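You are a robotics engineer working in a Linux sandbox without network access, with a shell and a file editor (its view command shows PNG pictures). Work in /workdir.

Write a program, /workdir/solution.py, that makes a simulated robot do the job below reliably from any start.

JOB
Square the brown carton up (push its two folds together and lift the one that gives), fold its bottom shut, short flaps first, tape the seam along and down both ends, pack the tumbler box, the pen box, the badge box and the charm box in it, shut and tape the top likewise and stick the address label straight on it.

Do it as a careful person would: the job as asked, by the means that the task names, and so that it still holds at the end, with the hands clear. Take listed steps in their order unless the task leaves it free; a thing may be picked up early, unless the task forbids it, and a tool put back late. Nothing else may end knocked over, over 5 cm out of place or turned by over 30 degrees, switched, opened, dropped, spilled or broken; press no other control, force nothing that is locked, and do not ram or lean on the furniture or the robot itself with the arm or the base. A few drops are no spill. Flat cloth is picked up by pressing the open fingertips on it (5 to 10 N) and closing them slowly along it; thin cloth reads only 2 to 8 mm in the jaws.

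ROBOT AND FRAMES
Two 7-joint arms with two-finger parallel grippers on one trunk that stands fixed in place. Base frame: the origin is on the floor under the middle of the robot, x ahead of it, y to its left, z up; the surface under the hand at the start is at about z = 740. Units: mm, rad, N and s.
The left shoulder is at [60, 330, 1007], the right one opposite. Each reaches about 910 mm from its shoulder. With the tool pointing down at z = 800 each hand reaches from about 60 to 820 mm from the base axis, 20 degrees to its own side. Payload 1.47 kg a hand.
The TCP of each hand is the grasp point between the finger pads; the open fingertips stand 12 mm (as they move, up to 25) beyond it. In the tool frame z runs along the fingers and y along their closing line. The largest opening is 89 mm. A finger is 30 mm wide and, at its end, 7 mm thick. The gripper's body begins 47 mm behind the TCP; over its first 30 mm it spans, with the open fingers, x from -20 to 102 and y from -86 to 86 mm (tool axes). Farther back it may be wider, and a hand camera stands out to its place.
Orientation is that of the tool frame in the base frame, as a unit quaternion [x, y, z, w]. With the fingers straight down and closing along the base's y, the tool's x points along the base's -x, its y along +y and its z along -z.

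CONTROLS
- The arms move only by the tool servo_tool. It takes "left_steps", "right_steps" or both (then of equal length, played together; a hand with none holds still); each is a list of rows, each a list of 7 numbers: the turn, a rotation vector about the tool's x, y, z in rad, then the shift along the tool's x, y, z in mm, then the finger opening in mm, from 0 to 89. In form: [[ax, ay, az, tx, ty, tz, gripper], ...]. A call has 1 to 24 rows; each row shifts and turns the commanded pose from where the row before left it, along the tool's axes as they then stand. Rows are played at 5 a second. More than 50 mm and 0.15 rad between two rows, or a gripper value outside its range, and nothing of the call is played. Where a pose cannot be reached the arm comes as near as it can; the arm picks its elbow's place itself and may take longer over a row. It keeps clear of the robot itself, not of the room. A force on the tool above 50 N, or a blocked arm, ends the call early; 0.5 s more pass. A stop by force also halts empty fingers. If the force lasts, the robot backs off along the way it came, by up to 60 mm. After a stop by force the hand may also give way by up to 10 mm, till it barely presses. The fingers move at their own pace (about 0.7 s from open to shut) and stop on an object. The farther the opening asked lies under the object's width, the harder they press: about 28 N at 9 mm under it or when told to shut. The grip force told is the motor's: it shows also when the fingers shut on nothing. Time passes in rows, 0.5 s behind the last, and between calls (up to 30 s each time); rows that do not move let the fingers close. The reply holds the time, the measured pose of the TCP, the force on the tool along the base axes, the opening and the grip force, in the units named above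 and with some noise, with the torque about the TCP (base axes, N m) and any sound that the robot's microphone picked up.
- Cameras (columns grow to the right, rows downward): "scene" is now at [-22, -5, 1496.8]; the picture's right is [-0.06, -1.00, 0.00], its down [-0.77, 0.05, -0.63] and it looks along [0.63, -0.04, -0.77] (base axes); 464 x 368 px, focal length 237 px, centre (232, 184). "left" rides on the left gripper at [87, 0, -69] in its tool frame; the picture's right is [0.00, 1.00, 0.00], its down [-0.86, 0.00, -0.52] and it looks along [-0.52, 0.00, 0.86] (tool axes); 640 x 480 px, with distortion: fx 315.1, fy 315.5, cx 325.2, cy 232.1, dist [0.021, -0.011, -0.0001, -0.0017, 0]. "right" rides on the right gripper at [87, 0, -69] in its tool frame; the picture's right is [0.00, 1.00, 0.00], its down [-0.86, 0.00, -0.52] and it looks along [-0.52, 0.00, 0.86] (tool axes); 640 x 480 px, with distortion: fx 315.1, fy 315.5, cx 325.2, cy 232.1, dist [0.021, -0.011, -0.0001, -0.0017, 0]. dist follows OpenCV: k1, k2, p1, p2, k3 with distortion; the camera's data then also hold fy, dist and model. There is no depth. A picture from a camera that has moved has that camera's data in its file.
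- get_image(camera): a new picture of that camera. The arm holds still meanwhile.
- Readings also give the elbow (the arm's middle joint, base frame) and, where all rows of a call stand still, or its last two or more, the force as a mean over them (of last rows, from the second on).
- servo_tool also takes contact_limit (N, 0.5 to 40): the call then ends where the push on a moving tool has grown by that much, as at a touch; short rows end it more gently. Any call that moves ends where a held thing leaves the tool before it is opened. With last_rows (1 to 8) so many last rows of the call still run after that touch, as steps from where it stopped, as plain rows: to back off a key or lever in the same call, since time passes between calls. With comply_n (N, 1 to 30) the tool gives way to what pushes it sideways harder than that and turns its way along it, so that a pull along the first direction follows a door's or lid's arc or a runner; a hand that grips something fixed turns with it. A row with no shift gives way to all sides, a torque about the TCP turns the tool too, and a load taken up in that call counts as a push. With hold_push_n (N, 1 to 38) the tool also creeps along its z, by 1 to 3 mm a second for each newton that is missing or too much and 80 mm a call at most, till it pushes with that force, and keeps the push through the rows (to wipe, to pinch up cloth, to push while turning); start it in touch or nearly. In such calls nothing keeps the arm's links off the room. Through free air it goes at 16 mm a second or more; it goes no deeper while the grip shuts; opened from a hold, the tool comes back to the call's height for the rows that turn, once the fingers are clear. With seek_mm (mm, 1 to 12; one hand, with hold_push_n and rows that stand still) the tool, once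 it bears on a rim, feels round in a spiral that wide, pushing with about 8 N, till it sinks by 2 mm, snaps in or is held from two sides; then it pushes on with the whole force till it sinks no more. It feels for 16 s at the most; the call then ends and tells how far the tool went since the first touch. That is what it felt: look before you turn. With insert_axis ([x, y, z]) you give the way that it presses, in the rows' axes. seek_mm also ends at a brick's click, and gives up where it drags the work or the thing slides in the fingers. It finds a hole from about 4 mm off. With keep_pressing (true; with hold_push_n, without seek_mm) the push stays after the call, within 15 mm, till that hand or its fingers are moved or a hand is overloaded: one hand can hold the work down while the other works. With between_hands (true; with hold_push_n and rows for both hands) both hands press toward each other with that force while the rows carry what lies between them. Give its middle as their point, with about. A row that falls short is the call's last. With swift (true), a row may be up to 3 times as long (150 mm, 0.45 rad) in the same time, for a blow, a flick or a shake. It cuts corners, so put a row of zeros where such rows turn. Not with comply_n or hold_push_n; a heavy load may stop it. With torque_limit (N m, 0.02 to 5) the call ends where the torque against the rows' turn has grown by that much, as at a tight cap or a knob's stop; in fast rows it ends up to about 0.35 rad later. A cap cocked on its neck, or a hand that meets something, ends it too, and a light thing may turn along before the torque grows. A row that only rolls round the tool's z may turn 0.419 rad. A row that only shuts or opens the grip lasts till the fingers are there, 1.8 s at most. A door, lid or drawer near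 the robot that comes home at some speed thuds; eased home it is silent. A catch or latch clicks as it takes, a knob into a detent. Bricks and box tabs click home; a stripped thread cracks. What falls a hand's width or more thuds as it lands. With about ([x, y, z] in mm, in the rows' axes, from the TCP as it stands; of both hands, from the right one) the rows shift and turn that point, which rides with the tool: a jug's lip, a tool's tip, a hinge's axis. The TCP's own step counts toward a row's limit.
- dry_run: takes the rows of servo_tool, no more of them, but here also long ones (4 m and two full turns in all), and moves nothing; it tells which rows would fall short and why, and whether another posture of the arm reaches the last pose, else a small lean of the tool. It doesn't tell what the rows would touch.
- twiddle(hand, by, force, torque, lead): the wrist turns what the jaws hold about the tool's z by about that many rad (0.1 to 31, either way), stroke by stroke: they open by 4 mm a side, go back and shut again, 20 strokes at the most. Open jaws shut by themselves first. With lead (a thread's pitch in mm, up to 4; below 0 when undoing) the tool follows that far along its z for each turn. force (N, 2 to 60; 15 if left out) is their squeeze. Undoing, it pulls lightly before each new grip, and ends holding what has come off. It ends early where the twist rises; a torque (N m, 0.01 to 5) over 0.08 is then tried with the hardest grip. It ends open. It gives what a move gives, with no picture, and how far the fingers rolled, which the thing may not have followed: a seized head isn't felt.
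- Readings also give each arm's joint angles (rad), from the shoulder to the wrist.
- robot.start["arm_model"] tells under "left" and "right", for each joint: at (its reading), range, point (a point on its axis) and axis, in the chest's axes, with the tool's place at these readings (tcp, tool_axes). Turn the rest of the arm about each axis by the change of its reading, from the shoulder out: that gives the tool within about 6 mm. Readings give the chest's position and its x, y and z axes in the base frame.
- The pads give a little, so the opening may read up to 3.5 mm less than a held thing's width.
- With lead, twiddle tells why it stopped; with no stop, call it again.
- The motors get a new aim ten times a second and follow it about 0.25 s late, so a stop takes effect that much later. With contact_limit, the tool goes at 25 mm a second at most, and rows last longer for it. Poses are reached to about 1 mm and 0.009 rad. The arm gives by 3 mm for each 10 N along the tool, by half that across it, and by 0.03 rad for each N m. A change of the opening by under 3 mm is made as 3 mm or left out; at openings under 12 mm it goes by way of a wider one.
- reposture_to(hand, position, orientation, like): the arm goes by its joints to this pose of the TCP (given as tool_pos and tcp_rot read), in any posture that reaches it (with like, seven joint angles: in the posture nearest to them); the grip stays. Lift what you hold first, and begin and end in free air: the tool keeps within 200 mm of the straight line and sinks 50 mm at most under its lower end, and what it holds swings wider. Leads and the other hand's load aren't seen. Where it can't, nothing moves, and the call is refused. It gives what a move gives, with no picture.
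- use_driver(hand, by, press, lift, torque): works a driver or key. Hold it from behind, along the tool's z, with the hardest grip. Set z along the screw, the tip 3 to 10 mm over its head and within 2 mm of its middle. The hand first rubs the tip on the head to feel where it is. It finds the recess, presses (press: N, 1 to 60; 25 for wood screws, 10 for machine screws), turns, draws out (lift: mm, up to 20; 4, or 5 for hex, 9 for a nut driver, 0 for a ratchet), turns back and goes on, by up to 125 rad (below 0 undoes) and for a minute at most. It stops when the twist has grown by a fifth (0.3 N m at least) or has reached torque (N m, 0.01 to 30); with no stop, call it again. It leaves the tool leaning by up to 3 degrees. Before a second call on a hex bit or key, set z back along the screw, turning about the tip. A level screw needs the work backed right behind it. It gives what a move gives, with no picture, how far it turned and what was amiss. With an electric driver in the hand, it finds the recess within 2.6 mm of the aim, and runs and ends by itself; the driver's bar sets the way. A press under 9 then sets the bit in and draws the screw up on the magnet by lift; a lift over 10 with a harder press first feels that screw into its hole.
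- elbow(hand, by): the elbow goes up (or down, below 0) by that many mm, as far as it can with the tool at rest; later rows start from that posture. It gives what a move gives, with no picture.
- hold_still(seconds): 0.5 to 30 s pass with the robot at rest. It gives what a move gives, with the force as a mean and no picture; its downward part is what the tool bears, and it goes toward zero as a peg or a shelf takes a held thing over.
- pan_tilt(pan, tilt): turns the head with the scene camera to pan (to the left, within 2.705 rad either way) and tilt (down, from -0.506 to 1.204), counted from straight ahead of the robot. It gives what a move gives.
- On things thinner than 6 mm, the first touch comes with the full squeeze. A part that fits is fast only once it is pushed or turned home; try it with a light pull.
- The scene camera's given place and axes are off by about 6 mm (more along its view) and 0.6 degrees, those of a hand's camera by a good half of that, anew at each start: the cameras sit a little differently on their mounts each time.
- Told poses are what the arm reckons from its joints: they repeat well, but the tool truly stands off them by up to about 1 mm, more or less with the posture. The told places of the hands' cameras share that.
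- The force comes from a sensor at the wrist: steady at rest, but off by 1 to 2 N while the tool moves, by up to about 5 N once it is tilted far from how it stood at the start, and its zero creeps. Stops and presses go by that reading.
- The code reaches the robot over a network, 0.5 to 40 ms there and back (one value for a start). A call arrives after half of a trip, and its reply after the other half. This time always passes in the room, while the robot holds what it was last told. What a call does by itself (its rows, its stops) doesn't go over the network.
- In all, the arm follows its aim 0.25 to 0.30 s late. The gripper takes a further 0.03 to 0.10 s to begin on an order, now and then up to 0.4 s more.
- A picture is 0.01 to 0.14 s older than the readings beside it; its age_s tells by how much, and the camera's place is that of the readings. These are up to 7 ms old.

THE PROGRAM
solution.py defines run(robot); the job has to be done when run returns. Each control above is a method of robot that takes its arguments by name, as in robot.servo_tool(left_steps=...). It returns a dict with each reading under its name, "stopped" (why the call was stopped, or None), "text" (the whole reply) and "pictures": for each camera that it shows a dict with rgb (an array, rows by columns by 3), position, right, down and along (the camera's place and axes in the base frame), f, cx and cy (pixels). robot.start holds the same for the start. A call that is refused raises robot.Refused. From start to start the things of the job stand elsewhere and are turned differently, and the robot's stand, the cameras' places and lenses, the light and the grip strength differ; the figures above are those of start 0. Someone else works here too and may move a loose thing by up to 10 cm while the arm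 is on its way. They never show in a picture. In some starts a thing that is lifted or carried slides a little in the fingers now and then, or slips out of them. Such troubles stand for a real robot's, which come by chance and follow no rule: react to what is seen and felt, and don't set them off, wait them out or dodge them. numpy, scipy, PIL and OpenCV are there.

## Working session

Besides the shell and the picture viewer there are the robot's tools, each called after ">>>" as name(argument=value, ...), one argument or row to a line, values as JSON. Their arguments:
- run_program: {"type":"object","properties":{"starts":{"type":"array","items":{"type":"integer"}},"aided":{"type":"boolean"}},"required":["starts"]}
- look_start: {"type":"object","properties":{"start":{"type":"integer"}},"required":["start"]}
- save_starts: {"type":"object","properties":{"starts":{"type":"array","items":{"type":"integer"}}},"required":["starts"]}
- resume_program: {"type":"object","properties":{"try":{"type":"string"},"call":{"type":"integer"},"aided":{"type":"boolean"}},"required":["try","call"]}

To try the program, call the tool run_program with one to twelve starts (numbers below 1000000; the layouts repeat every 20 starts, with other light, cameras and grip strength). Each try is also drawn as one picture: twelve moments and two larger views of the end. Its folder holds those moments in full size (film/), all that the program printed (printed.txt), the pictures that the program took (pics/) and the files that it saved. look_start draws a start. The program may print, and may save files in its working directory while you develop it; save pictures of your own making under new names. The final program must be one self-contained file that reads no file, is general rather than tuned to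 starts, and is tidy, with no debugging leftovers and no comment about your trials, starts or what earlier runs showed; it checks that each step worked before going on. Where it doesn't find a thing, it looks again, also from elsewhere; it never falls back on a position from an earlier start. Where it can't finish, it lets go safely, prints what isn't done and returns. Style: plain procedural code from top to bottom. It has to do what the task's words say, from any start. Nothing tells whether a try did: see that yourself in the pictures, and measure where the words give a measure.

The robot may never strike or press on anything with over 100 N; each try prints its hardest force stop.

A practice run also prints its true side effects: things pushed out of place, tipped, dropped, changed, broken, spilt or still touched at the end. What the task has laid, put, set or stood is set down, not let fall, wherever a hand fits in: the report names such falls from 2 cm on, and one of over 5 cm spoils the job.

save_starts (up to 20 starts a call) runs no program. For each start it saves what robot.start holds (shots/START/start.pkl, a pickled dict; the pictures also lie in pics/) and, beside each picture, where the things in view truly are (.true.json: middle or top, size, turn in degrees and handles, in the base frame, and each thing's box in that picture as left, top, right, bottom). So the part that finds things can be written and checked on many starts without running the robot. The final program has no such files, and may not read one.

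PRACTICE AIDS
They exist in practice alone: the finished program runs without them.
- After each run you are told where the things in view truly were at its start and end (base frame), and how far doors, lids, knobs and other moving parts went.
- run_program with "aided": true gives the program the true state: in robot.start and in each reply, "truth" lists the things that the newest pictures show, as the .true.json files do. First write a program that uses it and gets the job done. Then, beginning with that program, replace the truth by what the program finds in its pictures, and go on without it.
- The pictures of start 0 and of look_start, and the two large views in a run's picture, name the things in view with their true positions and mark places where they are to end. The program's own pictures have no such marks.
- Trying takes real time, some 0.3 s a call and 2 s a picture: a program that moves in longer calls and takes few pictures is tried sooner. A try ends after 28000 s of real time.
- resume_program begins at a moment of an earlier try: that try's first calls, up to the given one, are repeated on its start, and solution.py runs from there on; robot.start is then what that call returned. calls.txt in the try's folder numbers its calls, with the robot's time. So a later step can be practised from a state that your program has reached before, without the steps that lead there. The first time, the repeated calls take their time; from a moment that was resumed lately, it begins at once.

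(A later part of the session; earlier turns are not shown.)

>>> run_program(
  starts=[141,143,145,146,147,149,151,152,154,157,158,159],
  aided=true,
)

```text
start 141: the program ran to its end; ended at 1307 s after 660 calls; force stops 0; side effects: oc tumbler broken; picture: runs/061_start141/film.png
truly, at the start (base frame, mm): tumbler box middle [748.0, 216.0, 768.0], turned 11.0 degrees; brown carton inside top [487.0, -218.0, 828.0], turned -64.0 degrees; pen box middle [584.0, 7.0, 752.0], turned -172.0 degrees; badge box middle [719.0, -64.0, 755.0], turned 0.0 degrees; charm box middle [506.0, 130.0, 752.0], turned 2.0 degrees; address label middle [731.0, 95.0, 830.0], turned -93.0 degrees; brown carton left bottom flap middle [431.0, -206.0, 749.0], turned to 0.0 degrees (shut 90.0, open 0.0); brown carton front bottom flap middle [442.0, -240.0, 742.0], turned to 0.0 degrees (shut 90.0, open 0.0); brown carton left wall middle [512.0, -167.0, 749.0], turned to 2.0 degrees (shut 90.0, open 0.0); brown carton back bottom flap middle [516.0, -393.0, 752.0], turned to 0.0 degrees (shut 90.0, open 0.0); brown carton left top flap middle [593.0, -129.0, 749.0], turned to 0.0 degrees (shut 90.0, open 0.0); brown carton front top flap middle [612.0, -159.0, 742.0], turned to 0.0 degrees (shut 90.0, open 0.0); brown carton back wall middle [600.0, -352.0, 752.0], turned to 178.0 degrees (shut 90.0, open 0.0)
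truly, at the end (base frame, mm): brown carton middle [579.0, -169.0, 792.0], turned -61.0 degrees; address label middle [540.0, -185.0, 845.0], turned -151.0 degrees; blue tape gun middle [615.0, -546.0, 769.0], turned 13.0 degrees; brown carton back wall middle [428.0, -254.0, 792.0], turned to 90.6 degrees (shut 90.0, open 0.0); brown carton back top flap middle [466.0, -233.0, 843.0], turned to 90.1 degrees (shut 90.0, open 0.0)
truly, parts that move: brown carton left bottom flap turns from 90 (shut) to 0 (open) degrees: 0 at the start, 0 to 104.4 on the way, 89.7 at the end; brown carton front bottom flap turns from 90 (shut) to 0 (open) degrees: 0 at the start, -0.1 to 90.3 on the way, 90 at the end; brown carton left wall turns from 90 (shut) to 0 (open) degrees: 2 at the start, 2 to 130.9 on the way, 89.4 at the end; brown carton back bottom flap turns from 90 (shut) to 0 (open) degrees: 0 at the start, 0 to 90.3 on the way, 90 at the end; brown carton left top flap turns from 90 (shut) to 0 (open) degrees: 0 at the start, 0 to 105.1 on the way, 89.9 at the end; brown carton front top flap turns from 90 (shut) to 0 (open) degrees: 0 at the start, -1 to 90.3 on the way, 90.1 at the end; brown carton back wall turns from 90 (shut) to 0 (open) degrees: 178 at the start, 49.1 to 178 on the way, 90.6 at the end; brown carton back top flap turns from 90 (shut) to 0 (open) degrees: 0 at the start, -0.1 to 90.3 on the way, 90.1 at the end
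A stroke of tape was broken off: the gun or the carton has shifted.
The carton is packed, taped and labelled.

start 143: the program ran to its end; ended at 1223 s after 613 calls; force stops 0; side effects: none; picture: runs/061_start143/film.png
truly, at the start (base frame, mm): brown carton middle [521.0, -339.0, 742.0], turned -9.0 degrees; tumbler box middle [607.0, 192.0, 768.0], turned 175.0 degrees; brown carton inside top [514.0, -383.0, 828.0], turned -9.0 degrees; pen box middle [525.0, -37.0, 752.0], turned -20.0 degrees; badge box middle [538.0, 88.0, 755.0], turned 104.0 degrees; charm box middle [678.0, -153.0, 752.0], turned -145.0 degrees; address label middle [705.0, 17.0, 830.0], turned -108.0 degrees; brown carton left wall middle [486.0, -334.0, 749.0], turned to 2.0 degrees (shut 90.0, open 0.0); brown carton left bottom flap middle [472.0, -423.0, 749.0], turned to 0.0 degrees (shut 90.0, open 0.0); brown carton left top flap middle [500.0, -245.0, 749.0], turned to 0.0 degrees (shut 90.0, open 0.0); brown carton front bottom flap middle [506.0, -432.0, 742.0], turned to 0.0 degrees (shut 90.0, open 0.0); brown carton front top flap middle [536.0, -247.0, 742.0], turned to 0.0 degrees (shut 90.0, open 0.0); brown carton back wall middle [689.0, -366.0, 752.0], turned to 178.0 degrees (shut 90.0, open 0.0); brown carton back bottom flap middle [674.0, -459.0, 752.0], turned to 0.0 degrees (shut 90.0, open 0.0); brown carton back top flap middle [703.0, -273.0, 752.0], turned to 0.0 degrees (shut 90.0, open 0.0); label block middle [705.0, 17.0, 785.0], turned -108.0 degrees
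truly, at the end (base frame, mm): brown carton middle [573.0, -193.0, 792.0], turned -60.0 degrees; address label middle [524.0, -208.0, 845.0], turned -149.0 degrees; brown carton back wall middle [423.0, -280.0, 792.0], turned to 90.6 degrees (shut 90.0, open 0.0); brown carton back top flap middle [461.0, -259.0, 843.0], turned to 90.1 degrees (shut 90.0, open 0.0)
truly, parts that move: brown carton left wall turns from 90 (shut) to 0 (open) degrees: 2 at the start, 2 to 131.2 on the way, 89.4 at the end; brown carton left bottom flap turns from 90 (shut) to 0 (open) degrees: 0 at the start, 0 to 110.7 on the way, 89.7 at the end; brown carton left top flap turns from 90 (shut) to 0 (open) degrees: 0 at the start, 0 to 104.6 on the way, 89.9 at the end; brown carton front bottom flap turns from 90 (shut) to 0 (open) degrees: 0 at the start, 0 to 90.3 on the way, 90 at the end; brown carton front top flap turns from 90 (shut) to 0 (open) degrees: 0 at the start, -0.1 to 90.3 on the way, 90.2 at the end; brown carton back wall turns from 90 (shut) to 0 (open) degrees: 178 at the start, 48.8 to 178 on the way, 90.6 at the end; brown carton back bottom flap turns from 90 (shut) to 0 (open) degrees: 0 at the start, 0 to 90.3 on the way, 90 at the end; brown carton back top flap turns from 90 (shut) to 0 (open) degrees: 0 at the start, -0.1 to 90.3 on the way, 90.1 at the end
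The carton is packed, taped and labelled.

start 145: the program ran to its end; ended at 1347 s after 704 calls; force stops 0; side effects: none; picture: runs/061_start145/film.png
truly, at the start (base frame, mm): tumbler box middle [501.0, 340.0, 768.0], turned -20.0 degrees; brown carton inside top [416.0, -55.0, 828.0], turned -118.0 degrees; pen box middle [405.0, 222.0, 752.0], turned 21.0 degrees; badge box middle [619.0, 63.0, 755.0], turned 91.0 degrees; charm box middle [675.0, 208.0, 752.0], turned -177.0 degrees; address label middle [571.0, 189.0, 830.0], turned -78.0 degrees; brown carton left wall middle [471.0, -45.0, 749.0], turned to 2.0 degrees (shut 90.0, open 0.0); brown carton left top flap middle [551.0, -88.0, 749.0], turned to 0.0 degrees (shut 90.0, open 0.0); brown carton front top flap middle [537.0, -121.0, 742.0], turned to 0.0 degrees (shut 90.0, open 0.0); brown carton left bottom flap middle [392.0, -3.0, 749.0], turned to 0.0 degrees (shut 90.0, open 0.0); brown carton front bottom flap middle [372.0, -32.0, 742.0], turned to 0.0 degrees (shut 90.0, open 0.0); brown carton back wall middle [374.0, -226.0, 752.0], turned to 178.0 degrees (shut 90.0, open 0.0); brown carton back top flap middle [457.0, -270.0, 752.0], turned to 0.0 degrees (shut 90.0, open 0.0); brown carton back bottom flap middle [291.0, -181.0, 752.0], turned to 0.0 degrees (shut 90.0, open 0.0); leaflet middle [763.0, -148.0, 873.0], turned -90.0 degrees; label block middle [571.0, 189.0, 785.0], turned -78.0 degrees
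truly, at the end (base frame, mm): brown carton middle [569.0, -139.0, 792.0], turned -59.0 degrees; address label middle [530.0, -159.0, 845.0], turned -149.0 degrees; blue tape gun middle [483.0, -438.0, 769.0], turned 35.0 degrees; brown carton back wall middle [421.0, -229.0, 792.0], turned to 90.3 degrees (shut 90.0, open 0.0); brown carton back top flap middle [458.0, -207.0, 843.0], turned to 90.2 degrees (shut 90.0, open 0.0); label block middle [571.0, 189.0, 785.0], turned -78.0 degrees
truly, parts that move: brown carton left wall turns from 90 (shut) to 0 (open) degrees: 2 at the start, 2 to 130.6 on the way, 89.7 at the end; brown carton left top flap turns from 90 (shut) to 0 (open) degrees: 0 at the start, 0 to 104.9 on the way, 89.9 at the end; brown carton front top flap turns from 90 (shut) to 0 (open) degrees: 0 at the start, 0 to 90.3 on the way, 90.2 at the end; brown carton left bottom flap turns from 90 (shut) to 0 (open) degrees: 0 at the start, 0 to 108.2 on the way, 89.7 at the end; brown carton front bottom flap turns from 90 (shut) to 0 (open) degrees: 0 at the start, 0 to 90.3 on the way, 90 at the end; brown carton back wall turns from 90 (shut) to 0 (open) degrees: 178 at the start, 49.4 to 178 on the way, 90.3 at the end; brown carton back top flap turns from 90 (shut) to 0 (open) degrees: 0 at the start, 0 to 90.3 on the way, 90.2 at the end; brown carton back bottom flap turns from 90 (shut) to 0 (open) degrees: 0 at the start, 0 to 90.3 on the way, 90 at the end
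A stroke of tape was broken off: the gun or the carton has shifted.
The carton is packed, taped and labelled.

start 146: the program ran to its end; ended at 1089 s after 519 calls; force stops 0; side effects: none; picture: runs/061_start146/film.png
truly, at the start (base frame, mm): brown carton middle [601.0, -47.0, 742.0], turned -101.0 degrees; tumbler box middle [744.0, 351.0, 768.0], turned 173.0 degrees; brown carton inside top [558.0, -39.0, 828.0], turned -101.0 degrees; pen box middle [644.0, 120.0, 752.0], turned -2.0 degrees; badge box middle [557.0, 224.0, 755.0], turned 156.0 degrees; charm box middle [797.0, 14.0, 752.0], turned -64.0 degrees; address label middle [732.0, 224.0, 830.0], turned -92.0 degrees; brown carton back bottom flap middle [477.0, -196.0, 752.0], turned to 0.0 degrees (shut 90.0, open 0.0); brown carton right bottom flap middle [475.0, -231.0, 745.0], turned to -0.0 degrees (shut 90.0, open 0.0); brown carton back wall middle [570.0, -214.0, 752.0], turned to 178.0 degrees (shut 90.0, open 0.0); brown carton front bottom flap middle [509.0, -29.0, 742.0], turned to 0.0 degrees (shut 90.0, open 0.0); brown carton left bottom flap middle [520.0, 4.0, 749.0], turned to 0.0 degrees (shut 90.0, open 0.0); brown carton left wall middle [608.0, -13.0, 749.0], turned to 2.0 degrees (shut 90.0, open 0.0); brown carton back top flap middle [662.0, -232.0, 752.0], turned to 0.0 degrees (shut 90.0, open 0.0); brown carton front top flap middle [694.0, -65.0, 742.0], turned to 0.0 degrees (shut 90.0, open 0.0); brown carton left top flap middle [696.0, -29.0, 749.0], turned to 0.0 degrees (shut 90.0, open 0.0)
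truly, at the end (base frame, mm): brown carton middle [594.0, -178.0, 792.0], turned -62.0 degrees; tumbler box middle [488.0, -267.0, 775.0], turned -68.0 degrees; brown carton inside top [517.0, -219.0, 748.0], turned -62.0 degrees; pen box middle [544.0, -240.0, 759.0], turned 118.0 degrees; charm box middle [478.0, -151.0, 803.0], turned -60.0 degrees; address label middle [732.0, 224.0, 830.0], turned -92.0 degrees; brown carton back top flap middle [442.0, -260.0, 886.0], turned to 1.4 degrees (shut 90.0, open 0.0); brown carton right top flap middle [575.0, -327.0, 882.0], turned to -0.0 degrees (shut 90.0, open 0.0); blue tape gun middle [611.0, -501.0, 769.0], turned -11.0 degrees; brown carton back wall middle [441.0, -260.0, 792.0], turned to 90.3 degrees (shut 90.0, open 0.0); brown carton right wall middle [575.0, -327.0, 792.0], turned to 89.7 degrees (shut 90.0, open 0.0)
truly, parts that move: brown carton back bottom flap turns from 90 (shut) to 0 (open) degrees: 0 at the start, 0 to 90.3 on the way, 90.1 at the end; brown carton right bottom flap turns from 90 (shut) to 0 (open) degrees: -0 at the start, -0 to 110.7 on the way, 89.9 at the end; brown carton back wall turns from 90 (shut) to 0 (open) degrees: 178 at the start, 48.8 to 178 on the way, 90.3 at the end; brown carton front bottom flap turns from 90 (shut) to 0 (open) degrees: 0 at the start, 0 to 90.3 on the way, 90.1 at the end; brown carton left bottom flap turns from 90 (shut) to 0 (open) degrees: 0 at the start, 0 to 104.8 on the way, 89.9 at the end; brown carton left wall turns from 90 (shut) to 0 (open) degrees: 2 at the start, 2 to 131.2 on the way, 89.7 at the end; brown carton back top flap turns from 90 (shut) to 0 (open) degrees: 0 at the start, -0.1 to 1.9 on the way, 1.4 at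 the end; brown carton front top flap turns from 90 (shut) to 0 (open) degrees: 0 at the start, -0.9 to 1.2 on the way, -0.9 at the end
A step is tried again: a move was stopped: the right arm fell short.
Stopped: the carton was not found. Not done: packing the boxes, folding the top, taping the top, sticking the label on.

start 147: the program ran to its end; ended at 1071 s after 557 calls; force stops 0; side effects: none; picture: runs/061_start147/film.png
truly, at the start (base frame, mm): brown carton middle [540.0, -160.0, 742.0], turned -90.0 degrees; tumbler box middle [571.0, 279.0, 768.0], turned -54.0 degrees; brown carton inside top [495.0, -160.0, 828.0], turned -90.0 degrees; pen box middle [565.0, 22.0, 752.0], turned -1.0 degrees; badge box middle [488.0, 102.0, 755.0], turned -109.0 degrees; charm box middle [739.0, -48.0, 752.0], turned -139.0 degrees; address label middle [750.0, 75.0, 830.0], turned -90.0 degrees; brown carton left bottom flap middle [450.0, -125.0, 749.0], turned to 0.0 degrees (shut 90.0, open 0.0); brown carton front bottom flap middle [446.0, -160.0, 742.0], turned to 0.0 degrees (shut 90.0, open 0.0); brown carton left wall middle [540.0, -125.0, 749.0], turned to 2.0 degrees (shut 90.0, open 0.0); brown carton back bottom flap middle [446.0, -330.0, 752.0], turned to 0.0 degrees (shut 90.0, open 0.0); brown carton back wall middle [540.0, -330.0, 752.0], turned to 178.0 degrees (shut 90.0, open 0.0); brown carton left top flap middle [630.0, -125.0, 749.0], turned to 0.0 degrees (shut 90.0, open 0.0); brown carton front top flap middle [634.0, -160.0, 742.0], turned to 0.0 degrees (shut 90.0, open 0.0); brown carton back top flap middle [634.0, -330.0, 752.0], turned to 0.0 degrees (shut 90.0, open 0.0); label block middle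 [750.0, 75.0, 785.0], turned -90.0 degrees
truly, at the end (base frame, mm): brown carton middle [574.0, -195.0, 792.0], turned -60.0 degrees; address label middle [541.0, -209.0, 845.0], turned -149.0 degrees; blue tape gun middle [577.0, -593.0, 769.0], turned 10.0 degrees; brown carton back wall middle [424.0, -282.0, 792.0], turned to 90.4 degrees (shut 90.0, open 0.0); brown carton back top flap middle [461.0, -260.0, 843.0], turned to 90.1 degrees (shut 90.0, open 0.0)
truly, parts that move: brown carton left bottom flap turns from 90 (shut) to 0 (open) degrees: 0 at the start, 0 to 103.9 on the way, 89.7 at the end; brown carton front bottom flap turns from 90 (shut) to 0 (open) degrees: 0 at the start, 0 to 90.3 on the way, 90 at the end; brown carton left wall turns from 90 (shut) to 0 (open) degrees: 2 at the start, 2 to 130.6 on the way, 89.6 at the end; brown carton back bottom flap turns from 90 (shut) to 0 (open) degrees: 0 at the start, 0 to 90.3 on the way, 90 at the end; brown carton back wall turns from 90 (shut) to 0 (open) degrees: 178 at the start, 49.4 to 178 on the way, 90.4 at the end; brown carton left top flap turns from 90 (shut) to 0 (open) degrees: 0 at the start, 0 to 104.5 on the way, 89.9 at the end; brown carton front top flap turns from 90 (shut) to 0 (open) degrees: 0 at the start, 0 to 90.3 on the way, 90.2 at the end; brown carton back top flap turns from 90 (shut) to 0 (open) degrees: 0 at the start, 0 to 90.3 on the way, 90.1 at the end
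The carton is packed, taped and labelled.

start 149: the program ran to its end; ended at 1094 s after 564 calls; force stops 0; side effects: none; picture: runs/061_start149/film.png
truly, at the start (base frame, mm): brown carton middle [486.0, -248.0, 742.0], turned -76.0 degrees; tumbler box middle [494.0, 191.0, 768.0], turned -116.0 degrees; brown carton inside top [443.0, -260.0, 828.0], turned -76.0 degrees; pen box middle [476.0, -6.0, 752.0], turned -110.0 degrees; badge box middle [366.0, 119.0, 755.0], turned 61.0 degrees; charm box middle [777.0, 31.0, 752.0], turned -15.0 degrees; address label middle [643.0, 30.0, 830.0], turned -97.0 degrees; brown carton front bottom flap middle [395.0, -272.0, 742.0], turned to 0.0 degrees (shut 90.0, open 0.0); brown carton left bottom flap middle [390.0, -237.0, 749.0], turned to 0.0 degrees (shut 90.0, open 0.0); brown carton left wall middle [477.0, -214.0, 749.0], turned to 2.0 degrees (shut 90.0, open 0.0); brown carton back bottom flap middle [437.0, -436.0, 752.0], turned to 0.0 degrees (shut 90.0, open 0.0); brown carton back wall middle [528.0, -413.0, 752.0], turned to 178.0 degrees (shut 90.0, open 0.0); label block middle [643.0, 30.0, 785.0], turned -97.0 degrees; brown carton left top flap middle [564.0, -192.0, 749.0], turned to 0.0 degrees (shut 90.0, open 0.0); brown carton front top flap middle [577.0, -225.0, 742.0], turned to 0.0 degrees (shut 90.0, open 0.0); brown carton back top flap middle [619.0, -390.0, 752.0], turned to 0.0 degrees (shut 90.0, open 0.0)
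truly, at the end (base frame, mm): brown carton middle [577.0, -200.0, 792.0], turned -61.0 degrees; address label middle [533.0, -220.0, 845.0], turned -152.0 degrees; blue tape gun middle [537.0, -653.0, 769.0], turned -7.0 degrees; brown carton back wall middle [425.0, -285.0, 792.0], turned to 90.2 degrees (shut 90.0, open 0.0); brown carton back top flap middle [463.0, -264.0, 843.0], turned to 90.1 degrees (shut 90.0, open 0.0)
truly, parts that move: brown carton front bottom flap turns from 90 (shut) to 0 (open) degrees: 0 at the start, 0 to 90.3 on the way, 90 at the end; brown carton left bottom flap turns from 90 (shut) to 0 (open) degrees: 0 at the start, 0 to 103.9 on the way, 89.7 at the end; brown carton left wall turns from 90 (shut) to 0 (open) degrees: 2 at the start, 2 to 131.8 on the way, 89.8 at the end; brown carton back bottom flap turns from 90 (shut) to 0 (open) degrees: 0 at the start, 0 to 90.3 on the way, 90 at the end; brown carton back wall turns from 90 (shut) to 0 (open) degrees: 178 at the start, 48.2 to 178 on the way, 90.2 at the end; brown carton left top flap turns from 90 (shut) to 0 (open) degrees: 0 at the start, 0 to 104.4 on the way, 89.9 at the end; brown carton front top flap turns from 90 (shut) to 0 (open) degrees: 0 at the start, -0.4 to 90.3 on the way, 90.2 at the end; brown carton back top flap turns from 90 (shut) to 0 (open) degrees: 0 at the start, 0 to 90.3 on the way, 90.1 at the end
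The carton is packed, taped and labelled.

start 151: the program ran to its end; ended at 1082 s after 542 calls; force stops 0; side effects: none; picture: runs/061_start151/film.png
truly, at the start (base frame, mm): brown carton middle [390.0, -160.0, 742.0], turned -90.0 degrees; tumbler box middle [427.0, 280.0, 768.0], turned -162.0 degrees; brown carton inside top [345.0, -160.0, 828.0], turned -90.0 degrees; pen box middle [464.0, 106.0, 752.0], turned -88.0 degrees; badge box middle [567.0, 193.0, 755.0], turned -131.0 degrees; charm box middle [281.0, 111.0, 752.0], turned 7.0 degrees; address label middle [600.0, 75.0, 830.0], turned -90.0 degrees; brown carton left top flap middle [480.0, -125.0, 749.0], turned to 0.0 degrees (shut 90.0, open 0.0); brown carton left wall middle [390.0, -125.0, 749.0], turned to 2.0 degrees (shut 90.0, open 0.0); brown carton front top flap middle [484.0, -160.0, 742.0], turned to 0.0 degrees (shut 90.0, open 0.0); brown carton left bottom flap middle [300.0, -125.0, 749.0], turned to 0.0 degrees (shut 90.0, open 0.0); brown carton front bottom flap middle [296.0, -160.0, 742.0], turned to 0.0 degrees (shut 90.0, open 0.0); brown carton back top flap middle [484.0, -330.0, 752.0], turned to 0.0 degrees (shut 90.0, open 0.0); brown carton back wall middle [390.0, -330.0, 752.0], turned to 178.0 degrees (shut 90.0, open 0.0); brown carton back bottom flap middle [296.0, -330.0, 752.0], turned to 0.0 degrees (shut 90.0, open 0.0); label block middle [600.0, 75.0, 785.0], turned -90.0 degrees
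truly, at the end (base frame, mm): brown carton middle [549.0, -190.0, 792.0], turned -61.0 degrees; address label middle [506.0, -209.0, 845.0], turned -150.0 degrees; blue tape gun middle [429.0, -597.0, 769.0], turned 10.0 degrees; brown carton back top flap middle [436.0, -255.0, 843.0], turned to 90.1 degrees (shut 90.0, open 0.0); brown carton back wall middle [398.0, -276.0, 792.0], turned to 90.3 degrees (shut 90.0, open 0.0); brown carton front top flap middle [511.0, -211.0, 843.0], turned to 90.2 degrees (shut 90.0, open 0.0)
truly, parts that move: brown carton left top flap turns from 90 (shut) to 0 (open) degrees: 0 at the start, 0 to 106.6 on the way, 89.9 at the end; brown carton left wall turns from 90 (shut) to 0 (open) degrees: 2 at the start, 2 to 131.4 on the way, 89.7 at the end; brown carton front top flap turns from 90 (shut) to 0 (open) degrees: 0 at the start, -0.1 to 90.3 on the way, 90.2 at the end; brown carton left bottom flap turns from 90 (shut) to 0 (open) degrees: 0 at the start, 0 to 107 on the way, 89.7 at the end; brown carton front bottom flap turns from 90 (shut) to 0 (open) degrees: 0 at the start, 0 to 90.3 on the way, 90 at the end; brown carton back top flap turns from 90 (shut) to 0 (open) degrees: 0 at the start, 0 to 90.3 on the way, 90.1 at the end; brown carton back wall turns from 90 (shut) to 0 (open) degrees: 178 at the start, 48.6 to 178 on the way, 90.3 at the end; brown carton back bottom flap turns from 90 (shut) to 0 (open) degrees: 0 at the start, 0 to 90.3 on the way, 90 at the end
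The carton is packed, taped and labelled.

start 152: the program ran to its end; ended at 1123 s after 582 calls; force stops 0; side effects: none; picture: runs/061_start152/film.png
truly, at the start (base frame, mm): brown carton middle [423.0, -263.0, 742.0], turned -96.0 degrees; tumbler box middle [545.0, 240.0, 768.0], turned -172.0 degrees; brown carton inside top [378.0, -258.0, 828.0], turned -96.0 degrees; pen box middle [418.0, -18.0, 752.0], turned 27.0 degrees; badge box middle [517.0, 133.0, 755.0], turned 150.0 degrees; charm box middle [645.0, -147.0, 752.0], turned -173.0 degrees; address label middle [667.0, 34.0, 830.0], turned -115.0 degrees; brown carton left wall middle [426.0, -228.0, 749.0], turned to 2.0 degrees (shut 90.0, open 0.0); brown carton back wall middle [405.0, -432.0, 752.0], turned to 178.0 degrees (shut 90.0, open 0.0); brown carton left top flap middle [516.0, -237.0, 749.0], turned to 0.0 degrees (shut 90.0, open 0.0); brown carton front top flap middle [516.0, -272.0, 742.0], turned to 0.0 degrees (shut 90.0, open 0.0); brown carton left bottom flap middle [337.0, -218.0, 749.0], turned to 0.0 degrees (shut 90.0, open 0.0); brown carton front bottom flap middle [329.0, -253.0, 742.0], turned to 0.0 degrees (shut 90.0, open 0.0); brown carton back top flap middle [498.0, -441.0, 752.0], turned to 0.0 degrees (shut 90.0, open 0.0); brown carton back bottom flap middle [311.0, -422.0, 752.0], turned to 0.0 degrees (shut 90.0, open 0.0); label block middle [667.0, 34.0, 785.0], turned -115.0 degrees
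truly, at the end (base frame, mm): brown carton middle [577.0, -196.0, 792.0], turned -64.0 degrees; address label middle [533.0, -213.0, 845.0], turned -154.0 degrees; blue tape gun middle [578.0, -648.0, 769.0], turned 4.0 degrees; brown carton back top flap middle [460.0, -255.0, 843.0], turned to 90.1 degrees (shut 90.0, open 0.0); brown carton back wall middle [421.0, -274.0, 792.0], turned to 90.3 degrees (shut 90.0, open 0.0)
truly, parts that move: brown carton left wall turns from 90 (shut) to 0 (open) degrees: 2 at the start, 2 to 130.9 on the way, 89.7 at the end; brown carton back wall turns from 90 (shut) to 0 (open) degrees: 178 at the start, 49.1 to 178 on the way, 90.3 at the end; brown carton left top flap turns from 90 (shut) to 0 (open) degrees: 0 at the start, 0 to 104.9 on the way, 89.9 at the end; brown carton front top flap turns from 90 (shut) to 0 (open) degrees: 0 at the start, 0 to 90.3 on the way, 90.2 at the end; brown carton left bottom flap turns from 90 (shut) to 0 (open) degrees: 0 at the start, 0 to 105.4 on the way, 89.7 at the end; brown carton front bottom flap turns from 90 (shut) to 0 (open) degrees: 0 at the start, 0 to 90.3 on the way, 90 at the end; brown carton back top flap turns from 90 (shut) to 0 (open) degrees: 0 at the start, 0 to 90.3 on the way, 90.1 at the end; brown carton back bottom flap turns from 90 (shut) to 0 (open) degrees: 0 at the start, 0 to 90.3 on the way, 90 at the end
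The carton is packed, taped and labelled.

start 154: the program ran to its end; ended at 1150 s after 584 calls; force stops 0; side effects: none; picture: runs/061_start154/film.png
truly, at the start (base frame, mm): tumbler box middle [556.0, 203.0, 768.0], turned -163.0 degrees; brown carton inside top [562.0, -203.0, 828.0], turned -78.0 degrees; pen box middle [615.0, 22.0, 752.0], turned -1.0 degrees; badge box middle [474.0, 50.0, 755.0], turned 110.0 degrees; charm box middle [748.0, 191.0, 752.0], turned -9.0 degrees; address label middle [800.0, 75.0, 830.0], turned -90.0 degrees; brown carton left bottom flap middle [510.0, -178.0, 749.0], turned to 0.0 degrees (shut 90.0, open 0.0); brown carton front bottom flap middle [514.0, -214.0, 742.0], turned to 0.0 degrees (shut 90.0, open 0.0); brown carton left wall middle [599.0, -160.0, 749.0], turned to 2.0 degrees (shut 90.0, open 0.0); brown carton back bottom flap middle [549.0, -380.0, 752.0], turned to 0.0 degrees (shut 90.0, open 0.0); brown carton back wall middle [641.0, -361.0, 752.0], turned to 178.0 degrees (shut 90.0, open 0.0); brown carton left top flap middle [687.0, -141.0, 749.0], turned to 0.0 degrees (shut 90.0, open 0.0)
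truly, at the end (base frame, mm): brown carton middle [595.0, -185.0, 792.0], turned -61.0 degrees; address label middle [549.0, -203.0, 845.0], turned -150.0 degrees; brown carton back wall middle [443.0, -269.0, 792.0], turned to 90.5 degrees (shut 90.0, open 0.0); brown carton back top flap middle [481.0, -248.0, 843.0], turned to 90.1 degrees (shut 90.0, open 0.0); blue tape gun middle [629.0, -592.0, 769.0], turned 10.0 degrees
truly, parts that move: brown carton left bottom flap turns from 90 (shut) to 0 (open) degrees: 0 at the start, 0 to 103.2 on the way, 89.7 at the end; brown carton front bottom flap turns from 90 (shut) to 0 (open) degrees: 0 at the start, -0.1 to 90.3 on the way, 90 at the end; brown carton left wall turns from 90 (shut) to 0 (open) degrees: 2 at the start, 2 to 130.9 on the way, 89.5 at the end; brown carton back bottom flap turns from 90 (shut) to 0 (open) degrees: 0 at the start, 0 to 90.3 on the way, 90 at the end; brown carton back wall turns from 90 (shut) to 0 (open) degrees: 178 at the start, 49.1 to 178 on the way, 90.5 at the end; brown carton left top flap turns from 90 (shut) to 0 (open) degrees: 0 at the start, 0 to 101.8 on the way, 89.9 at the end; brown carton back top flap turns from 90 (shut) to 0 (open) degrees: 0 at the start, 0 to 90.3 on the way, 90.1 at the end; brown carton right bottom flap turns from 90 (shut) to 0 (open) degrees: -0 at the start, -0 to 107.5 on the way, 89.7 at the end
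The carton is packed, taped and labelled.

start 157: the program ran to its end; ended at 1084 s after 543 calls; force stops 0; side effects: none; picture: runs/061_start157/film.png
truly, at the start (base frame, mm): brown carton middle [417.0, -217.0, 742.0], turned -69.0 degrees; tumbler box middle [385.0, 177.0, 768.0], turned 120.0 degrees; brown carton inside top [376.0, -233.0, 828.0], turned -69.0 degrees; pen box middle [550.0, 62.0, 752.0], turned -54.0 degrees; badge box middle [659.0, -174.0, 755.0], turned -19.0 degrees; charm box middle [745.0, 165.0, 752.0], turned -92.0 degrees; address label middle [700.0, 25.0, 830.0], turned -90.0 degrees; brown carton back wall middle [478.0, -375.0, 752.0], turned to 178.0 degrees (shut 90.0, open 0.0); brown carton back top flap middle [566.0, -341.0, 752.0], turned to 0.0 degrees (shut 90.0, open 0.0); brown carton back bottom flap middle [391.0, -409.0, 752.0], turned to 0.0 degrees (shut 90.0, open 0.0); brown carton front top flap middle [505.0, -183.0, 742.0], turned to 0.0 degrees (shut 90.0, open 0.0); brown carton left wall middle [405.0, -184.0, 749.0], turned to 2.0 degrees (shut 90.0, open 0.0); brown carton left top flap middle [489.0, -152.0, 749.0], turned to 0.0 degrees (shut 90.0, open 0.0); brown carton front bottom flap middle [330.0, -250.0, 742.0], turned to 0.0 degrees (shut 90.0, open 0.0); brown carton left bottom flap middle [321.0, -216.0, 749.0], turned to 0.0 degrees (shut 90.0, open 0.0); label block middle [700.0, 25.0, 785.0], turned -90.0 degrees
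truly, at the end (base frame, mm): brown carton middle [571.0, -190.0, 792.0], turned -59.0 degrees; address label middle [532.0, -209.0, 845.0], turned -149.0 degrees; blue tape gun middle [526.0, -668.0, 769.0], turned -13.0 degrees; brown carton back wall middle [422.0, -280.0, 792.0], turned to 90.5 degrees (shut 90.0, open 0.0); brown carton back top flap middle [459.0, -258.0, 843.0], turned to 90.2 degrees (shut 90.0, open 0.0)
truly, parts that move: brown carton back wall turns from 90 (shut) to 0 (open) degrees: 178 at the start, 48.6 to 178 on the way, 90.5 at the end; brown carton back top flap turns from 90 (shut) to 0 (open) degrees: 0 at the start, -0.1 to 90.3 on the way, 90.2 at the end; brown carton back bottom flap turns from 90 (shut) to 0 (open) degrees: 0 at the start, 0 to 90.3 on the way, 90 at the end; brown carton front top flap turns from 90 (shut) to 0 (open) degrees: 0 at the start, -1.2 to 90.3 on the way, 90.2 at the end; brown carton left wall turns from 90 (shut) to 0 (open) degrees: 2 at the start, 2 to 131.4 on the way, 89.5 at the end; brown carton left top flap turns from 90 (shut) to 0 (open) degrees: 0 at the start, 0 to 105 on the way, 89.9 at the end; brown carton front bottom flap turns from 90 (shut) to 0 (open) degrees: 0 at the start, 0 to 90.3 on the way, 90 at the end; brown carton left bottom flap turns from 90 (shut) to 0 (open) degrees: 0 at the start, 0 to 105.3 on the way, 89.7 at the end
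The carton is packed, taped and labelled.

start 158: the program ran to its end; ended at 1292 s after 668 calls; force stops 0; side effects: none; picture: runs/061_start158/film.png
truly, at the start (base frame, mm): brown carton middle [601.0, -108.0, 742.0], turned -68.0 degrees; tumbler box middle [532.0, 254.0, 768.0], turned 177.0 degrees; brown carton inside top [560.0, -125.0, 828.0], turned -68.0 degrees; pen box middle [529.0, 57.0, 752.0], turned 1.0 degrees; badge box middle [779.0, 246.0, 755.0], turned -36.0 degrees; charm box middle [590.0, 148.0, 752.0], turned -179.0 degrees; address label middle [856.0, 118.0, 830.0], turned -93.0 degrees; brown carton left bottom flap middle [505.0, -109.0, 749.0], turned to 0.0 degrees (shut 90.0, open 0.0); brown carton front bottom flap middle [514.0, -143.0, 742.0], turned to 0.0 degrees (shut 90.0, open 0.0); brown carton left wall middle [588.0, -75.0, 749.0], turned to 2.0 degrees (shut 90.0, open 0.0); brown carton back bottom flap middle [577.0, -301.0, 752.0], turned to 0.0 degrees (shut 90.0, open 0.0); brown carton back wall middle [664.0, -266.0, 752.0], turned to 178.0 degrees (shut 90.0, open 0.0); brown carton left top flap middle [672.0, -42.0, 749.0], turned to 0.0 degrees (shut 90.0, open 0.0); brown carton front top flap middle [689.0, -73.0, 742.0], turned to 0.0 degrees (shut 90.0, open 0.0); label block middle [856.0, 118.0, 785.0], turned -93.0 degrees; brown carton back top flap middle [751.0, -231.0, 752.0], turned to 0.0 degrees (shut 90.0, open 0.0)
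truly, at the end (base frame, mm): brown carton middle [587.0, -154.0, 792.0], turned -61.0 degrees; address label middle [540.0, -168.0, 845.0], turned -151.0 degrees; brown carton back wall middle [435.0, -239.0, 792.0], turned to 90.5 degrees (shut 90.0, open 0.0); brown carton back top flap middle [473.0, -218.0, 843.0], turned to 90.1 degrees (shut 90.0, open 0.0)
truly, parts that move: brown carton left bottom flap turns from 90 (shut) to 0 (open) degrees: 0 at the start, 0 to 106 on the way, 89.7 at the end; brown carton front bottom flap turns from 90 (shut) to 0 (open) degrees: 0 at the start, 0 to 90.3 on the way, 90 at the end; brown carton left wall turns from 90 (shut) to 0 (open) degrees: 2 at the start, 2 to 130.9 on the way, 89.5 at the end; brown carton back bottom flap turns from 90 (shut) to 0 (open) degrees: 0 at the start, 0 to 90.3 on the way, 90 at the end; brown carton back wall turns from 90 (shut) to 0 (open) degrees: 178 at the start, 49.1 to 178 on the way, 90.5 at the end; brown carton left top flap turns from 90 (shut) to 0 (open) degrees: 0 at the start, 0 to 105.5 on the way, 89.9 at the end; brown carton front top flap turns from 90 (shut) to 0 (open) degrees: 0 at the start, -0.4 to 90.3 on the way, 90.2 at the end; brown carton back top flap turns from 90 (shut) to 0 (open) degrees: 0 at the start, 0 to 90.3 on the way, 90.1 at the end
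The carton is packed, taped and labelled.

start 159: the program ran to its end; ended at 1052 s after 549 calls; force stops 0; side effects: none; picture: runs/061_start159/film.png
truly, at the start (base frame, mm): brown carton middle [555.0, -161.0, 742.0], turned -84.0 degrees; tumbler box middle [757.0, 235.0, 768.0], turned 64.0 degrees; brown carton inside top [510.0, -165.0, 828.0], turned -84.0 degrees; pen box middle [598.0, 71.0, 752.0], turned 101.0 degrees; badge box middle [464.0, 167.0, 755.0], turned -157.0 degrees; charm box middle [549.0, 285.0, 752.0], turned -144.0 degrees; address label middle [706.0, 63.0, 830.0], turned -107.0 degrees; brown carton left bottom flap middle [461.0, -135.0, 749.0], turned to 0.0 degrees (shut 90.0, open 0.0); brown carton front bottom flap middle [461.0, -171.0, 742.0], turned to 0.0 degrees (shut 90.0, open 0.0); brown carton left wall middle [551.0, -126.0, 749.0], turned to 2.0 degrees (shut 90.0, open 0.0); brown carton back bottom flap middle [480.0, -340.0, 752.0], turned to 0.0 degrees (shut 90.0, open 0.0); brown carton back wall middle [573.0, -330.0, 752.0], turned to 178.0 degrees (shut 90.0, open 0.0); brown carton left top flap middle [640.0, -116.0, 749.0], turned to 0.0 degrees (shut 90.0, open 0.0); brown carton front top flap middle [648.0, -151.0, 742.0], turned to 0.0 degrees (shut 90.0, open 0.0); label block middle [706.0, 63.0, 785.0], turned -107.0 degrees; brown carton back top flap middle [666.0, -319.0, 752.0], turned to 0.0 degrees (shut 90.0, open 0.0)
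truly, at the end (base frame, mm): brown carton middle [601.0, -147.0, 792.0], turned -60.0 degrees; tumbler box middle [491.0, -245.0, 775.0], turned 120.0 degrees; brown carton inside top [525.0, -190.0, 748.0], turned -60.0 degrees; pen box middle [552.0, -212.0, 759.0], turned 121.0 degrees; address label middle [706.0, 63.0, 830.0], turned -107.0 degrees; brown carton back top flap middle [451.0, -234.0, 886.0], turned to 0.6 degrees (shut 90.0, open 0.0); brown carton right top flap middle [567.0, -263.0, 859.0], turned to 63.2 degrees (shut 90.0, open 0.0); brown carton back wall middle [450.0, -234.0, 792.0], turned to 90.5 degrees (shut 90.0, open 0.0); brown carton right wall middle [586.0, -297.0, 792.0], turned to 89.5 degrees (shut 90.0, open 0.0)
truly, parts that move: brown carton left bottom flap turns from 90 (shut) to 0 (open) degrees: 0 at the start, 0 to 104.8 on the way, 89.8 at the end; brown carton front bottom flap turns from 90 (shut) to 0 (open) degrees: 0 at the start, 0 to 90.3 on the way, 90.1 at the end; brown carton left wall turns from 90 (shut) to 0 (open) degrees: 2 at the start, 2 to 131.4 on the way, 89.5 at the end; brown carton back bottom flap turns from 90 (shut) to 0 (open) degrees: 0 at the start, 0 to 90.3 on the way, 90.1 at the end; brown carton back wall turns from 90 (shut) to 0 (open) degrees: 178 at the start, 48.6 to 178 on the way, 90.5 at the end; brown carton left top flap turns from 90 (shut) to 0 (open) degrees: 0 at the start, 0 to 104.8 on the way, 62.5 at the end; brown carton front top flap turns from 90 (shut) to 0 (open) degrees: 0 at the start, 0 to 0.9 on the way, 0 at the end; brown carton back top flap turns from 90 (shut) to 0 (open) degrees: 0 at the start, 0 to 2.1 on the way, 0.6 at the end
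A stroke of tape was broken off: no tape comes off the roll.
A step is tried again: a move was stopped: the left arm fell short.
Stopped: the carton was not found. Not done: folding the top, taping the top, sticking the label on.
```

```bash
cd /workdir/runs; grep -n -E "thud|crack|broke|shatter|DROP|RAISED|clink|snap" 061_start141/log.txt | cut -c1-170 | head -20; echo; sed -n '/== pack_boxes/,/== pack pen/p' 061_start141/log.txt | cut -c1-150 | head -60
```

```text
195:396 run_tape<tape_seam r [ 601 -384 1113] F[ 0.6 -1.5 -3.8] w22.0 g29 | l [ 460.6 -140.5  948.9] F[-3.7  3.5 23.9] T[-1.6 -1.8  2. ] : snap, rip 
201:404 roll<run_tape r [ 532 -265 1127] F[ 1.  -1.4  6.2] w22.0 g28 | l [ 460.7 -140.4  948.9] F[-4.2  4.3 24.1] T[-1.6 -2.2  1.9] : snap, rip 
237:446 lift_gun<tape_seam r [ 584 -357 1191] F[-0.5 -0.4 -2.6] w22.0 g28 : snap 
358:608 lift_gun<tape_seam r [ 590 -361 1189] F[-0.2 -0.1 -3. ] w22.0 g28 : snap 
413:714 seize<carry l [794 219 810] F[-0.4  0.  -1.7] w51.5 : crack 
642:1112 RAISED roll RuntimeError('the gun or the carton has shifted') 
643:1112 RAISED run_tape RuntimeError('the gun or the carton has shifted') 
647:1118 lift_gun<tape_seam r [ 580 -361 1105] F[ 0.7 -0.4 -3. ] w22.0 g28 : snap 

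700 == pack_boxes
700 == pack tumbler box -33 747
700 == move_aside tumbler box
700 == carry tumbler box left (0, -15, 55) 810 18
700 == seize left tumbler box (0, -15, 55)
706 travel<seize l [762 213 897] F[-0.3 -0.1 -0.1] w77.5  
706 SPOT v26 tumbler box [750.1 211.7] 11.8 form 0 clear true [748.0, 216.0, 768.0] 11.0
708 seize<carry l [786 217 843] F[-0.3 -0.4  0.7] w77.5  
711 seize<carry l [799 220 791] F[-0.3 -0.1  0.3] w77.5  
712 set_jaws<seize l [799 220 792] F[-0.2  1.1  2.8] w53.5  
714 seize<carry l [794 219 810] F[-0.4  0.  -1.7] w51.5 : crack 
716 seize<carry l [771 214 897] F[-0.4 -0.2 -1.7] w51.5  
716    -> seize True
718 travel<carry l [400 199 860] F[ 0.2 -0.6 -1.9] w51.5  
718 == lower left
721 lower<carry l [401 199 802] F[ 0.1 -0.4 -1.5] w51.5  
724 lower<carry l [401 198 792] F[-0.7 -0.5  1. ] w51.5  STOP stopped in row 10 (left hand): the force on the tool changed by as much as was asked; th
724    -> lower 3.4
724 set_jaws<release l [401 198 792] F[ 0.  -0.2  0.2] w65.2  
727 back_off<carry l [400 198 899] F[ 0.  -0.4  0.2] w65.2  
730 travel<look l [ 354  172 1028] F[-0.7  0.5  0.1] w88.8  
730 SPOT v27 tumbler box [398.7 142.8] 90.0 form 0 clear true [401.0, 148.0, 768.0] 90.0
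730 == carry tumbler box right (0, 0, 0) 960 39.0
730 == seize right tumbler box (0, 0, 0)
733 travel<park l [ 329  459 1022] F[-0.9 -0.1  0.1] w88.8  
737 travel<seize r [399 143 896] F[ 0.3 -0.3  0.6] w78.0  
737 SPOT v28 tumbler box [402.4 146.7] 90.3 form 0 clear true [401.0, 148.0, 768.0] 90.0
739 seize<carry r [403 146 839] F[0.7 0.2 0.5] w78.0  
742 seize<carry r [402 146 786] F[0.6 0.1 1. ] w78.0  
744 set_jaws<seize r [402 146 786] F[-0.9 -1.9  6.2] w51.5  
745 seize<carry r [403 146 806] F[ 0.5  0.3 -1.3] w51.5  
746 seize<carry r [403 146 895] F[ 0.3 -0.2 -1.3] w51.5  
746    -> seize True
751 travel<carry r [ 508 -243 1005] F[ 0.1  0.  -1.3] w51.5  
751 == lower right
759 lower<carry r [ 508 -243  804] F[ 0.2  0.  -1.5] w51.5  
762 lower<carry r [ 508 -243  794] F[ 0.6 -0.3 -1.1] w51.5  STOP stopped in row 10 (right hand): the force on the tool changed by as much as was asked
762    -> lower 1.3
763 set_jaws<release r [ 508 -243  794] F[ 0.4 -0.1  0.8] w64.8  
767 back_off<carry r [ 508 -243 1045] F[0.2 0.3 0.4] w64.8  
767 == inside tumbler box
770 travel<look r [ 445 -227 1088] F[ 0.4 -0.6  0.5] w88.8  
770    -> inside True
771 == push_to_near_wall
775 travel<push_to_near_wall r [ 549 -219  983] F[ 0.1 -0.4  0.8] w0.0  
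778 push_to_near_wall<pack_boxes r [ 549 -219  833] F[0.6 0.3 0.8] w0.0  
779 push_to_near_wall<pack_boxes r [ 549 -219  808] F[0.3 0.1 0.8] w0.0  
783 push_to_near_wall<pack_boxes r [ 500 -248  794] F[1.3 0.9 0.6] w0.0  
784 back_off<push_to_near_wall r [ 506 -244  800] F[0.4 0.3 0.7] w0.0  
787 back_off<push_to_near_wall r [ 507 -244 1004] F[0.4 0.4 0.6] w0.0  
787 == pack pen box -33 747
```

```bash
cd /workdir/runs; grep -n -B4 -A3 "RAISED" 061_start146/log.txt | cut -c1-200 | head -24; sed -n '/== pack charm/,$p' 061_start146/log.txt | grep -E "SPOT" | cut -c1-130 | head -20; echo; grep -n -B9 -A14 -m1 "RAISED fold" 061_start159/log.txt | cut -c1-220
```

```text
128-273 POSTURE right [ 0.3  0.7 -1.5  0.6  1.   2.7  3.1] [ 0.4  0.6 -1.5  0.6  0.9  2.7  3.1] the right arm fell short
129-291 change_posture<change_posture r [ 458 -342 1233] F[-0.4 -0.5  0.7] w50.0  STOP the right arm fell short
130-291    joints [[0.35, 0.65, -1.46, 0.61, 0.93, 2.69, 3.06]] [array([ 620.8, -362.7,  992.9])] ]
131-291 POSTURE right [ 0.4  0.6 -1.5  0.6  0.9  2.7  3.1] [ 0.3  0.6 -1.5  0.6  0.9  2.7  3.1] the right arm fell short
132:291 RAISED fold_short_flaps RuntimeError('a move was stopped: the right arm fell short') 
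133-293 back_off<persist l [ 449  -58 1093] F[ 0.1 -0.5  0. ] w50.0  
134-294 back_off<persist r [ 458 -343 1232] F[-0.2 -0.9  0.8] w50.0  STOP the right arm fell short
135-294    joints [[0.35, 0.65, -1.46, 0.61, 0.93, 2.69, 3.06]] [array([ 457.9, -342. , 1332.6])] ]
--
584-1081 travel<look r [ 468 -235 1139] F[-0.2  0.6 -0.4] w88.9  
585-1081 SPOT v69 carton [ 437.4 -170.9] -31.2 form 0 UNCLEAR true [ 517.5 -219.5  792. ] 118.0 kbf=90 ktf=1 kw=90 ftf=-1 lbf=90 ltf=0 lw=90 rtf=-0 rw=90
586-1084 travel<look r [ 423 -220 1139] F[ 0.1  0.2 -0.3] w88.9  
587-1084 SPOT v70 carton None true [ 517.5 -219.5  792. ] 118.0 kbf=90 ktf=1 kw=90 ftf=-1 lbf=90 ltf=0 lw=90 rtf=-0 rw=90
588:1084 RAISED pack_boxes RuntimeError('the carton was not found') 
589-1084 == let_go
590-1085 back_off<let_go l [ 330  460 1020] F[-0.7  0.7  0.5] w88.9  
591-1086 travel<park l [ 330  460 1020] F[-0.6  0.6  0.4] w88.9  
886 SPOT v36 charm box [464.  268.4] 119.5 form 0 clear true [468.0, 270.0, 752.0] -60.0
910 SPOT v37 charm box [469.8  62.5] -0.7 form 0 clear true [466.0, 60.0, 752.0] -180.0
918 SPOT v38 charm box [467.  59.] 0.7 form 0 clear true [466.0, 60.0, 752.0] -180.0
932 SPOT v40 carton [ 517.3 -218.4] 118.7 form 0 clear true [ 517.5 -219.5  792. ] 118.0 kbf=90 ktf=1 kw=90 ftf=-1 lbf=90 ltf=0 lw
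938 SPOT v41 charm box [491.5 -14.9] 176.9 form 0 clear true [488.0, -17.0, 752.0] 177.0
940 SPOT v42 charm box [491.5 -14.4] 177.5 form 0 clear true [488.0, -17.0, 752.0] 177.0
945 SPOT v43 charm box [488.  -12.9] -2.9 form 0 clear true [488.0, -17.0, 752.0] 177.0
973 SPOT v44 charm box [469.1  61.9] 180.2 form 0 clear true [465.0, 59.0, 752.0] 0.0
981 SPOT v45 charm box [466.   58.4] 0.0 form 0 clear true [465.0, 59.0, 752.0] 0.0
1008 SPOT v47 carton [ 443.7 -156. ] -40.1 form 0 UNCLEAR true [ 517.5 -219.5  792. ] 118.0 kbf=90 ktf=1 kw=90 ftf=-1 lbf=90 ltf=0
1010 SPOT v48 carton [ 517.5 -217.4] -61.9 form 0 clear true [ 517.5 -219.5  792. ] 118.0 kbf=90 ktf=1 kw=90 ftf=-1 lbf=90 ltf=0 l
1012 SPOT v49 carton None true [ 517.5 -219.5  792. ] 118.0 kbf=90 ktf=1 kw=90 ftf=-1 ltf=0 lw=90 rbf=90 rtf=-0 rw=90
1012 SPOT v50 carton [ 514.8 -209.2] 121.8 form 0 clear true [ 517.5 -219.5  792. ] 118.0 kbf=90 ktf=1 kw=90 ftf=-1 ltf=0 lw=90 rb
1015 SPOT v51 carton [ 434.1 -160.9] 149.0 form 0 UNCLEAR true [ 517.5 -219.5  792. ] 118.0 kbf=90 ktf=1 kw=90 ftf=-1 lbf=90 ltf=0
1016 SPOT v52 carton [ 517.7 -217.5] 118.3 form 0 clear true [ 517.5 -219.5  792. ] 118.0 kbf=90 ktf=1 kw=90 ftf=-1 lbf=90 ltf=0 l
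1018 SPOT v53 carton None true [ 517.5 -219.5  792. ] 118.0 kbf=90 ktf=1 kw=90 ftf=-1 ltf=0 lw=90 rbf=90 rtf=-0 rw=90
1022 SPOT v54 carton [547.3  23.7] -13.7 form 0 UNCLEAR true [ 517.5 -219.5  792. ] 118.0 kbf=90 ktf=1 kw=90 ftf=-1 ltf=0 lw=90 rt
1029 SPOT v55 carton [ 496.1 -180.2] 123.3 form 0 UNCLEAR true [ 517.5 -219.5  792. ] 118.0 ktf=1 kw=90 ftf=-1 lbf=90 ltf=0 lw=90 
1037 SPOT v56 carton None true [ 517.5 -219.5  792. ] 118.0 kbf=90 ktf=1 kw=90 ftf=-1 lbf=90 ltf=0 lw=90 rtf=-0 rw=90
1040 SPOT v57 carton [463.6  61.4] 105.5 form 0 UNCLEAR true [ 517.5 -219.5  792. ] 118.0 kbf=90 ktf=1 kw=90 ftf=-1 lbf=90 ltf=0 l

517-950    joints [[0.09, -0.0, 0.85, 2.28, 0.19, 0.29, 1.31]] [array([ 388.2, -122.4, 1028. ])] 1]
518-958 change_posture<change_posture l [ 390 -123  967] F[0.2 1.2 0. ] w0.0  STOP the left arm fell short
519-958    joints [[0.86, 0.0, 0.08, 2.28, 0.17, 0.29, 1.33]] [array([ 388.8, -138.5,  966. ])] 1]
520-958 POSTURE left [0.1 0.  0.8 2.3 0.2 0.3 1.3] [0.9 0.  0.1 2.3 0.2 0.3 1.3] the left arm fell short
521-958 change_posture<change_posture l [ 391 -122  968] F[0.3 1.1 0. ] w0.0  STOP the left arm fell short
522-958    joints [[0.86, 0.0, 0.08, 2.28, 0.17, 0.3, 1.33]] [array([ 390.2, -122.7, 1028. ])] 1]
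523-965 change_posture<change_posture l [ 388 -122  965] F[ 0.4  1.  -0.3] w0.0  STOP the left arm fell short
524-965    joints [[2.54, -0.14, -1.61, 2.28, -0.23, 0.3, 1.62]] [array([ 388.8, -138.5,  966. ])] 1]
525-965 POSTURE left [0.9 0.  0.1 2.3 0.2 0.3 1.3] [ 2.5 -0.1 -1.6  2.3 -0.2  0.3  1.6] the left arm fell short
526:965 RAISED fold_long_flaps RuntimeError('a move was stopped: the left arm fell short') 
527-966 back_off<persist l [ 388 -123  967] F[0.1 1.3 0.1] w0.0  STOP the left arm fell short
528-966    joints [[2.53, -0.14, -1.6, 2.28, -0.23, 0.3, 1.62]] [array([ 388. , -122.5, 1065.3])] 1]
529-967 back_off<persist l [ 388 -123  967] F[0.1 1.1 0.1] w0.0  STOP the left arm fell short
530-967    joints [[2.53, -0.14, -1.6, 2.28, -0.23, 0.3, 1.62]] [array([ 388. , -122.5, 1065.3])] 1]
531-969 back_off<persist r [ 552 -173 1070] F[-0.7  0.6  0. ] w89.0  
532-972 travel<park l [ 328  460 1017] F[-0.3  0.7 -0.2] w0.0  
533-974 travel<look r [ 472 -204 1139] F[-1.   0.3 -0.4] w89.0  
534-974 SPOT v38 carton [ 489.6 -198.6] 28.7 form 0 UNCLEAR true [ 525.5 -191.   792. ] 120.0 kbf=90 ktf=1 kw=90 ftf=0 lbf=90 ltf=62 lw=90 rtf=63 rw=90
535-975 travel<look r [ 440 -212 1139] F[-0.6  0.4  0.1] w89.0  
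536-975 SPOT v39 carton [ 508.9 -166.6] 119.5 form 0 UNCLEAR true [ 525.5 -191.   792. ] 120.0 kbf=90 ktf=1 kw=90 ftf=0 lbf=90 ltf=62 lw=90 rtf=63 rw=90
537-977 travel<look r [ 491 -213 1140] F[-0.6  0.7 -0.3] w89.0  
538-977 SPOT v40 carton None true [ 525.5 -191.   792. ] 120.0 kbf=90 ktf=1 kw=90 ftf=0 ltf=62 lw=90 rbf=90 rtf=63 rw=90
539-977 SPOT v41 carton [ 469.5 -180.9] 55.3 form 0 clear true [ 525.5 -191.   792. ] 120.0 kbf=90 ktf=1 kw=90 ftf=0 lbf=90 ltf=62 lw=90 rbf=90 rtf=63 rw=90
540-980 travel<look r [ 420 -197 1139] F[-0.8  0.3 -0.2] w89.0  
```

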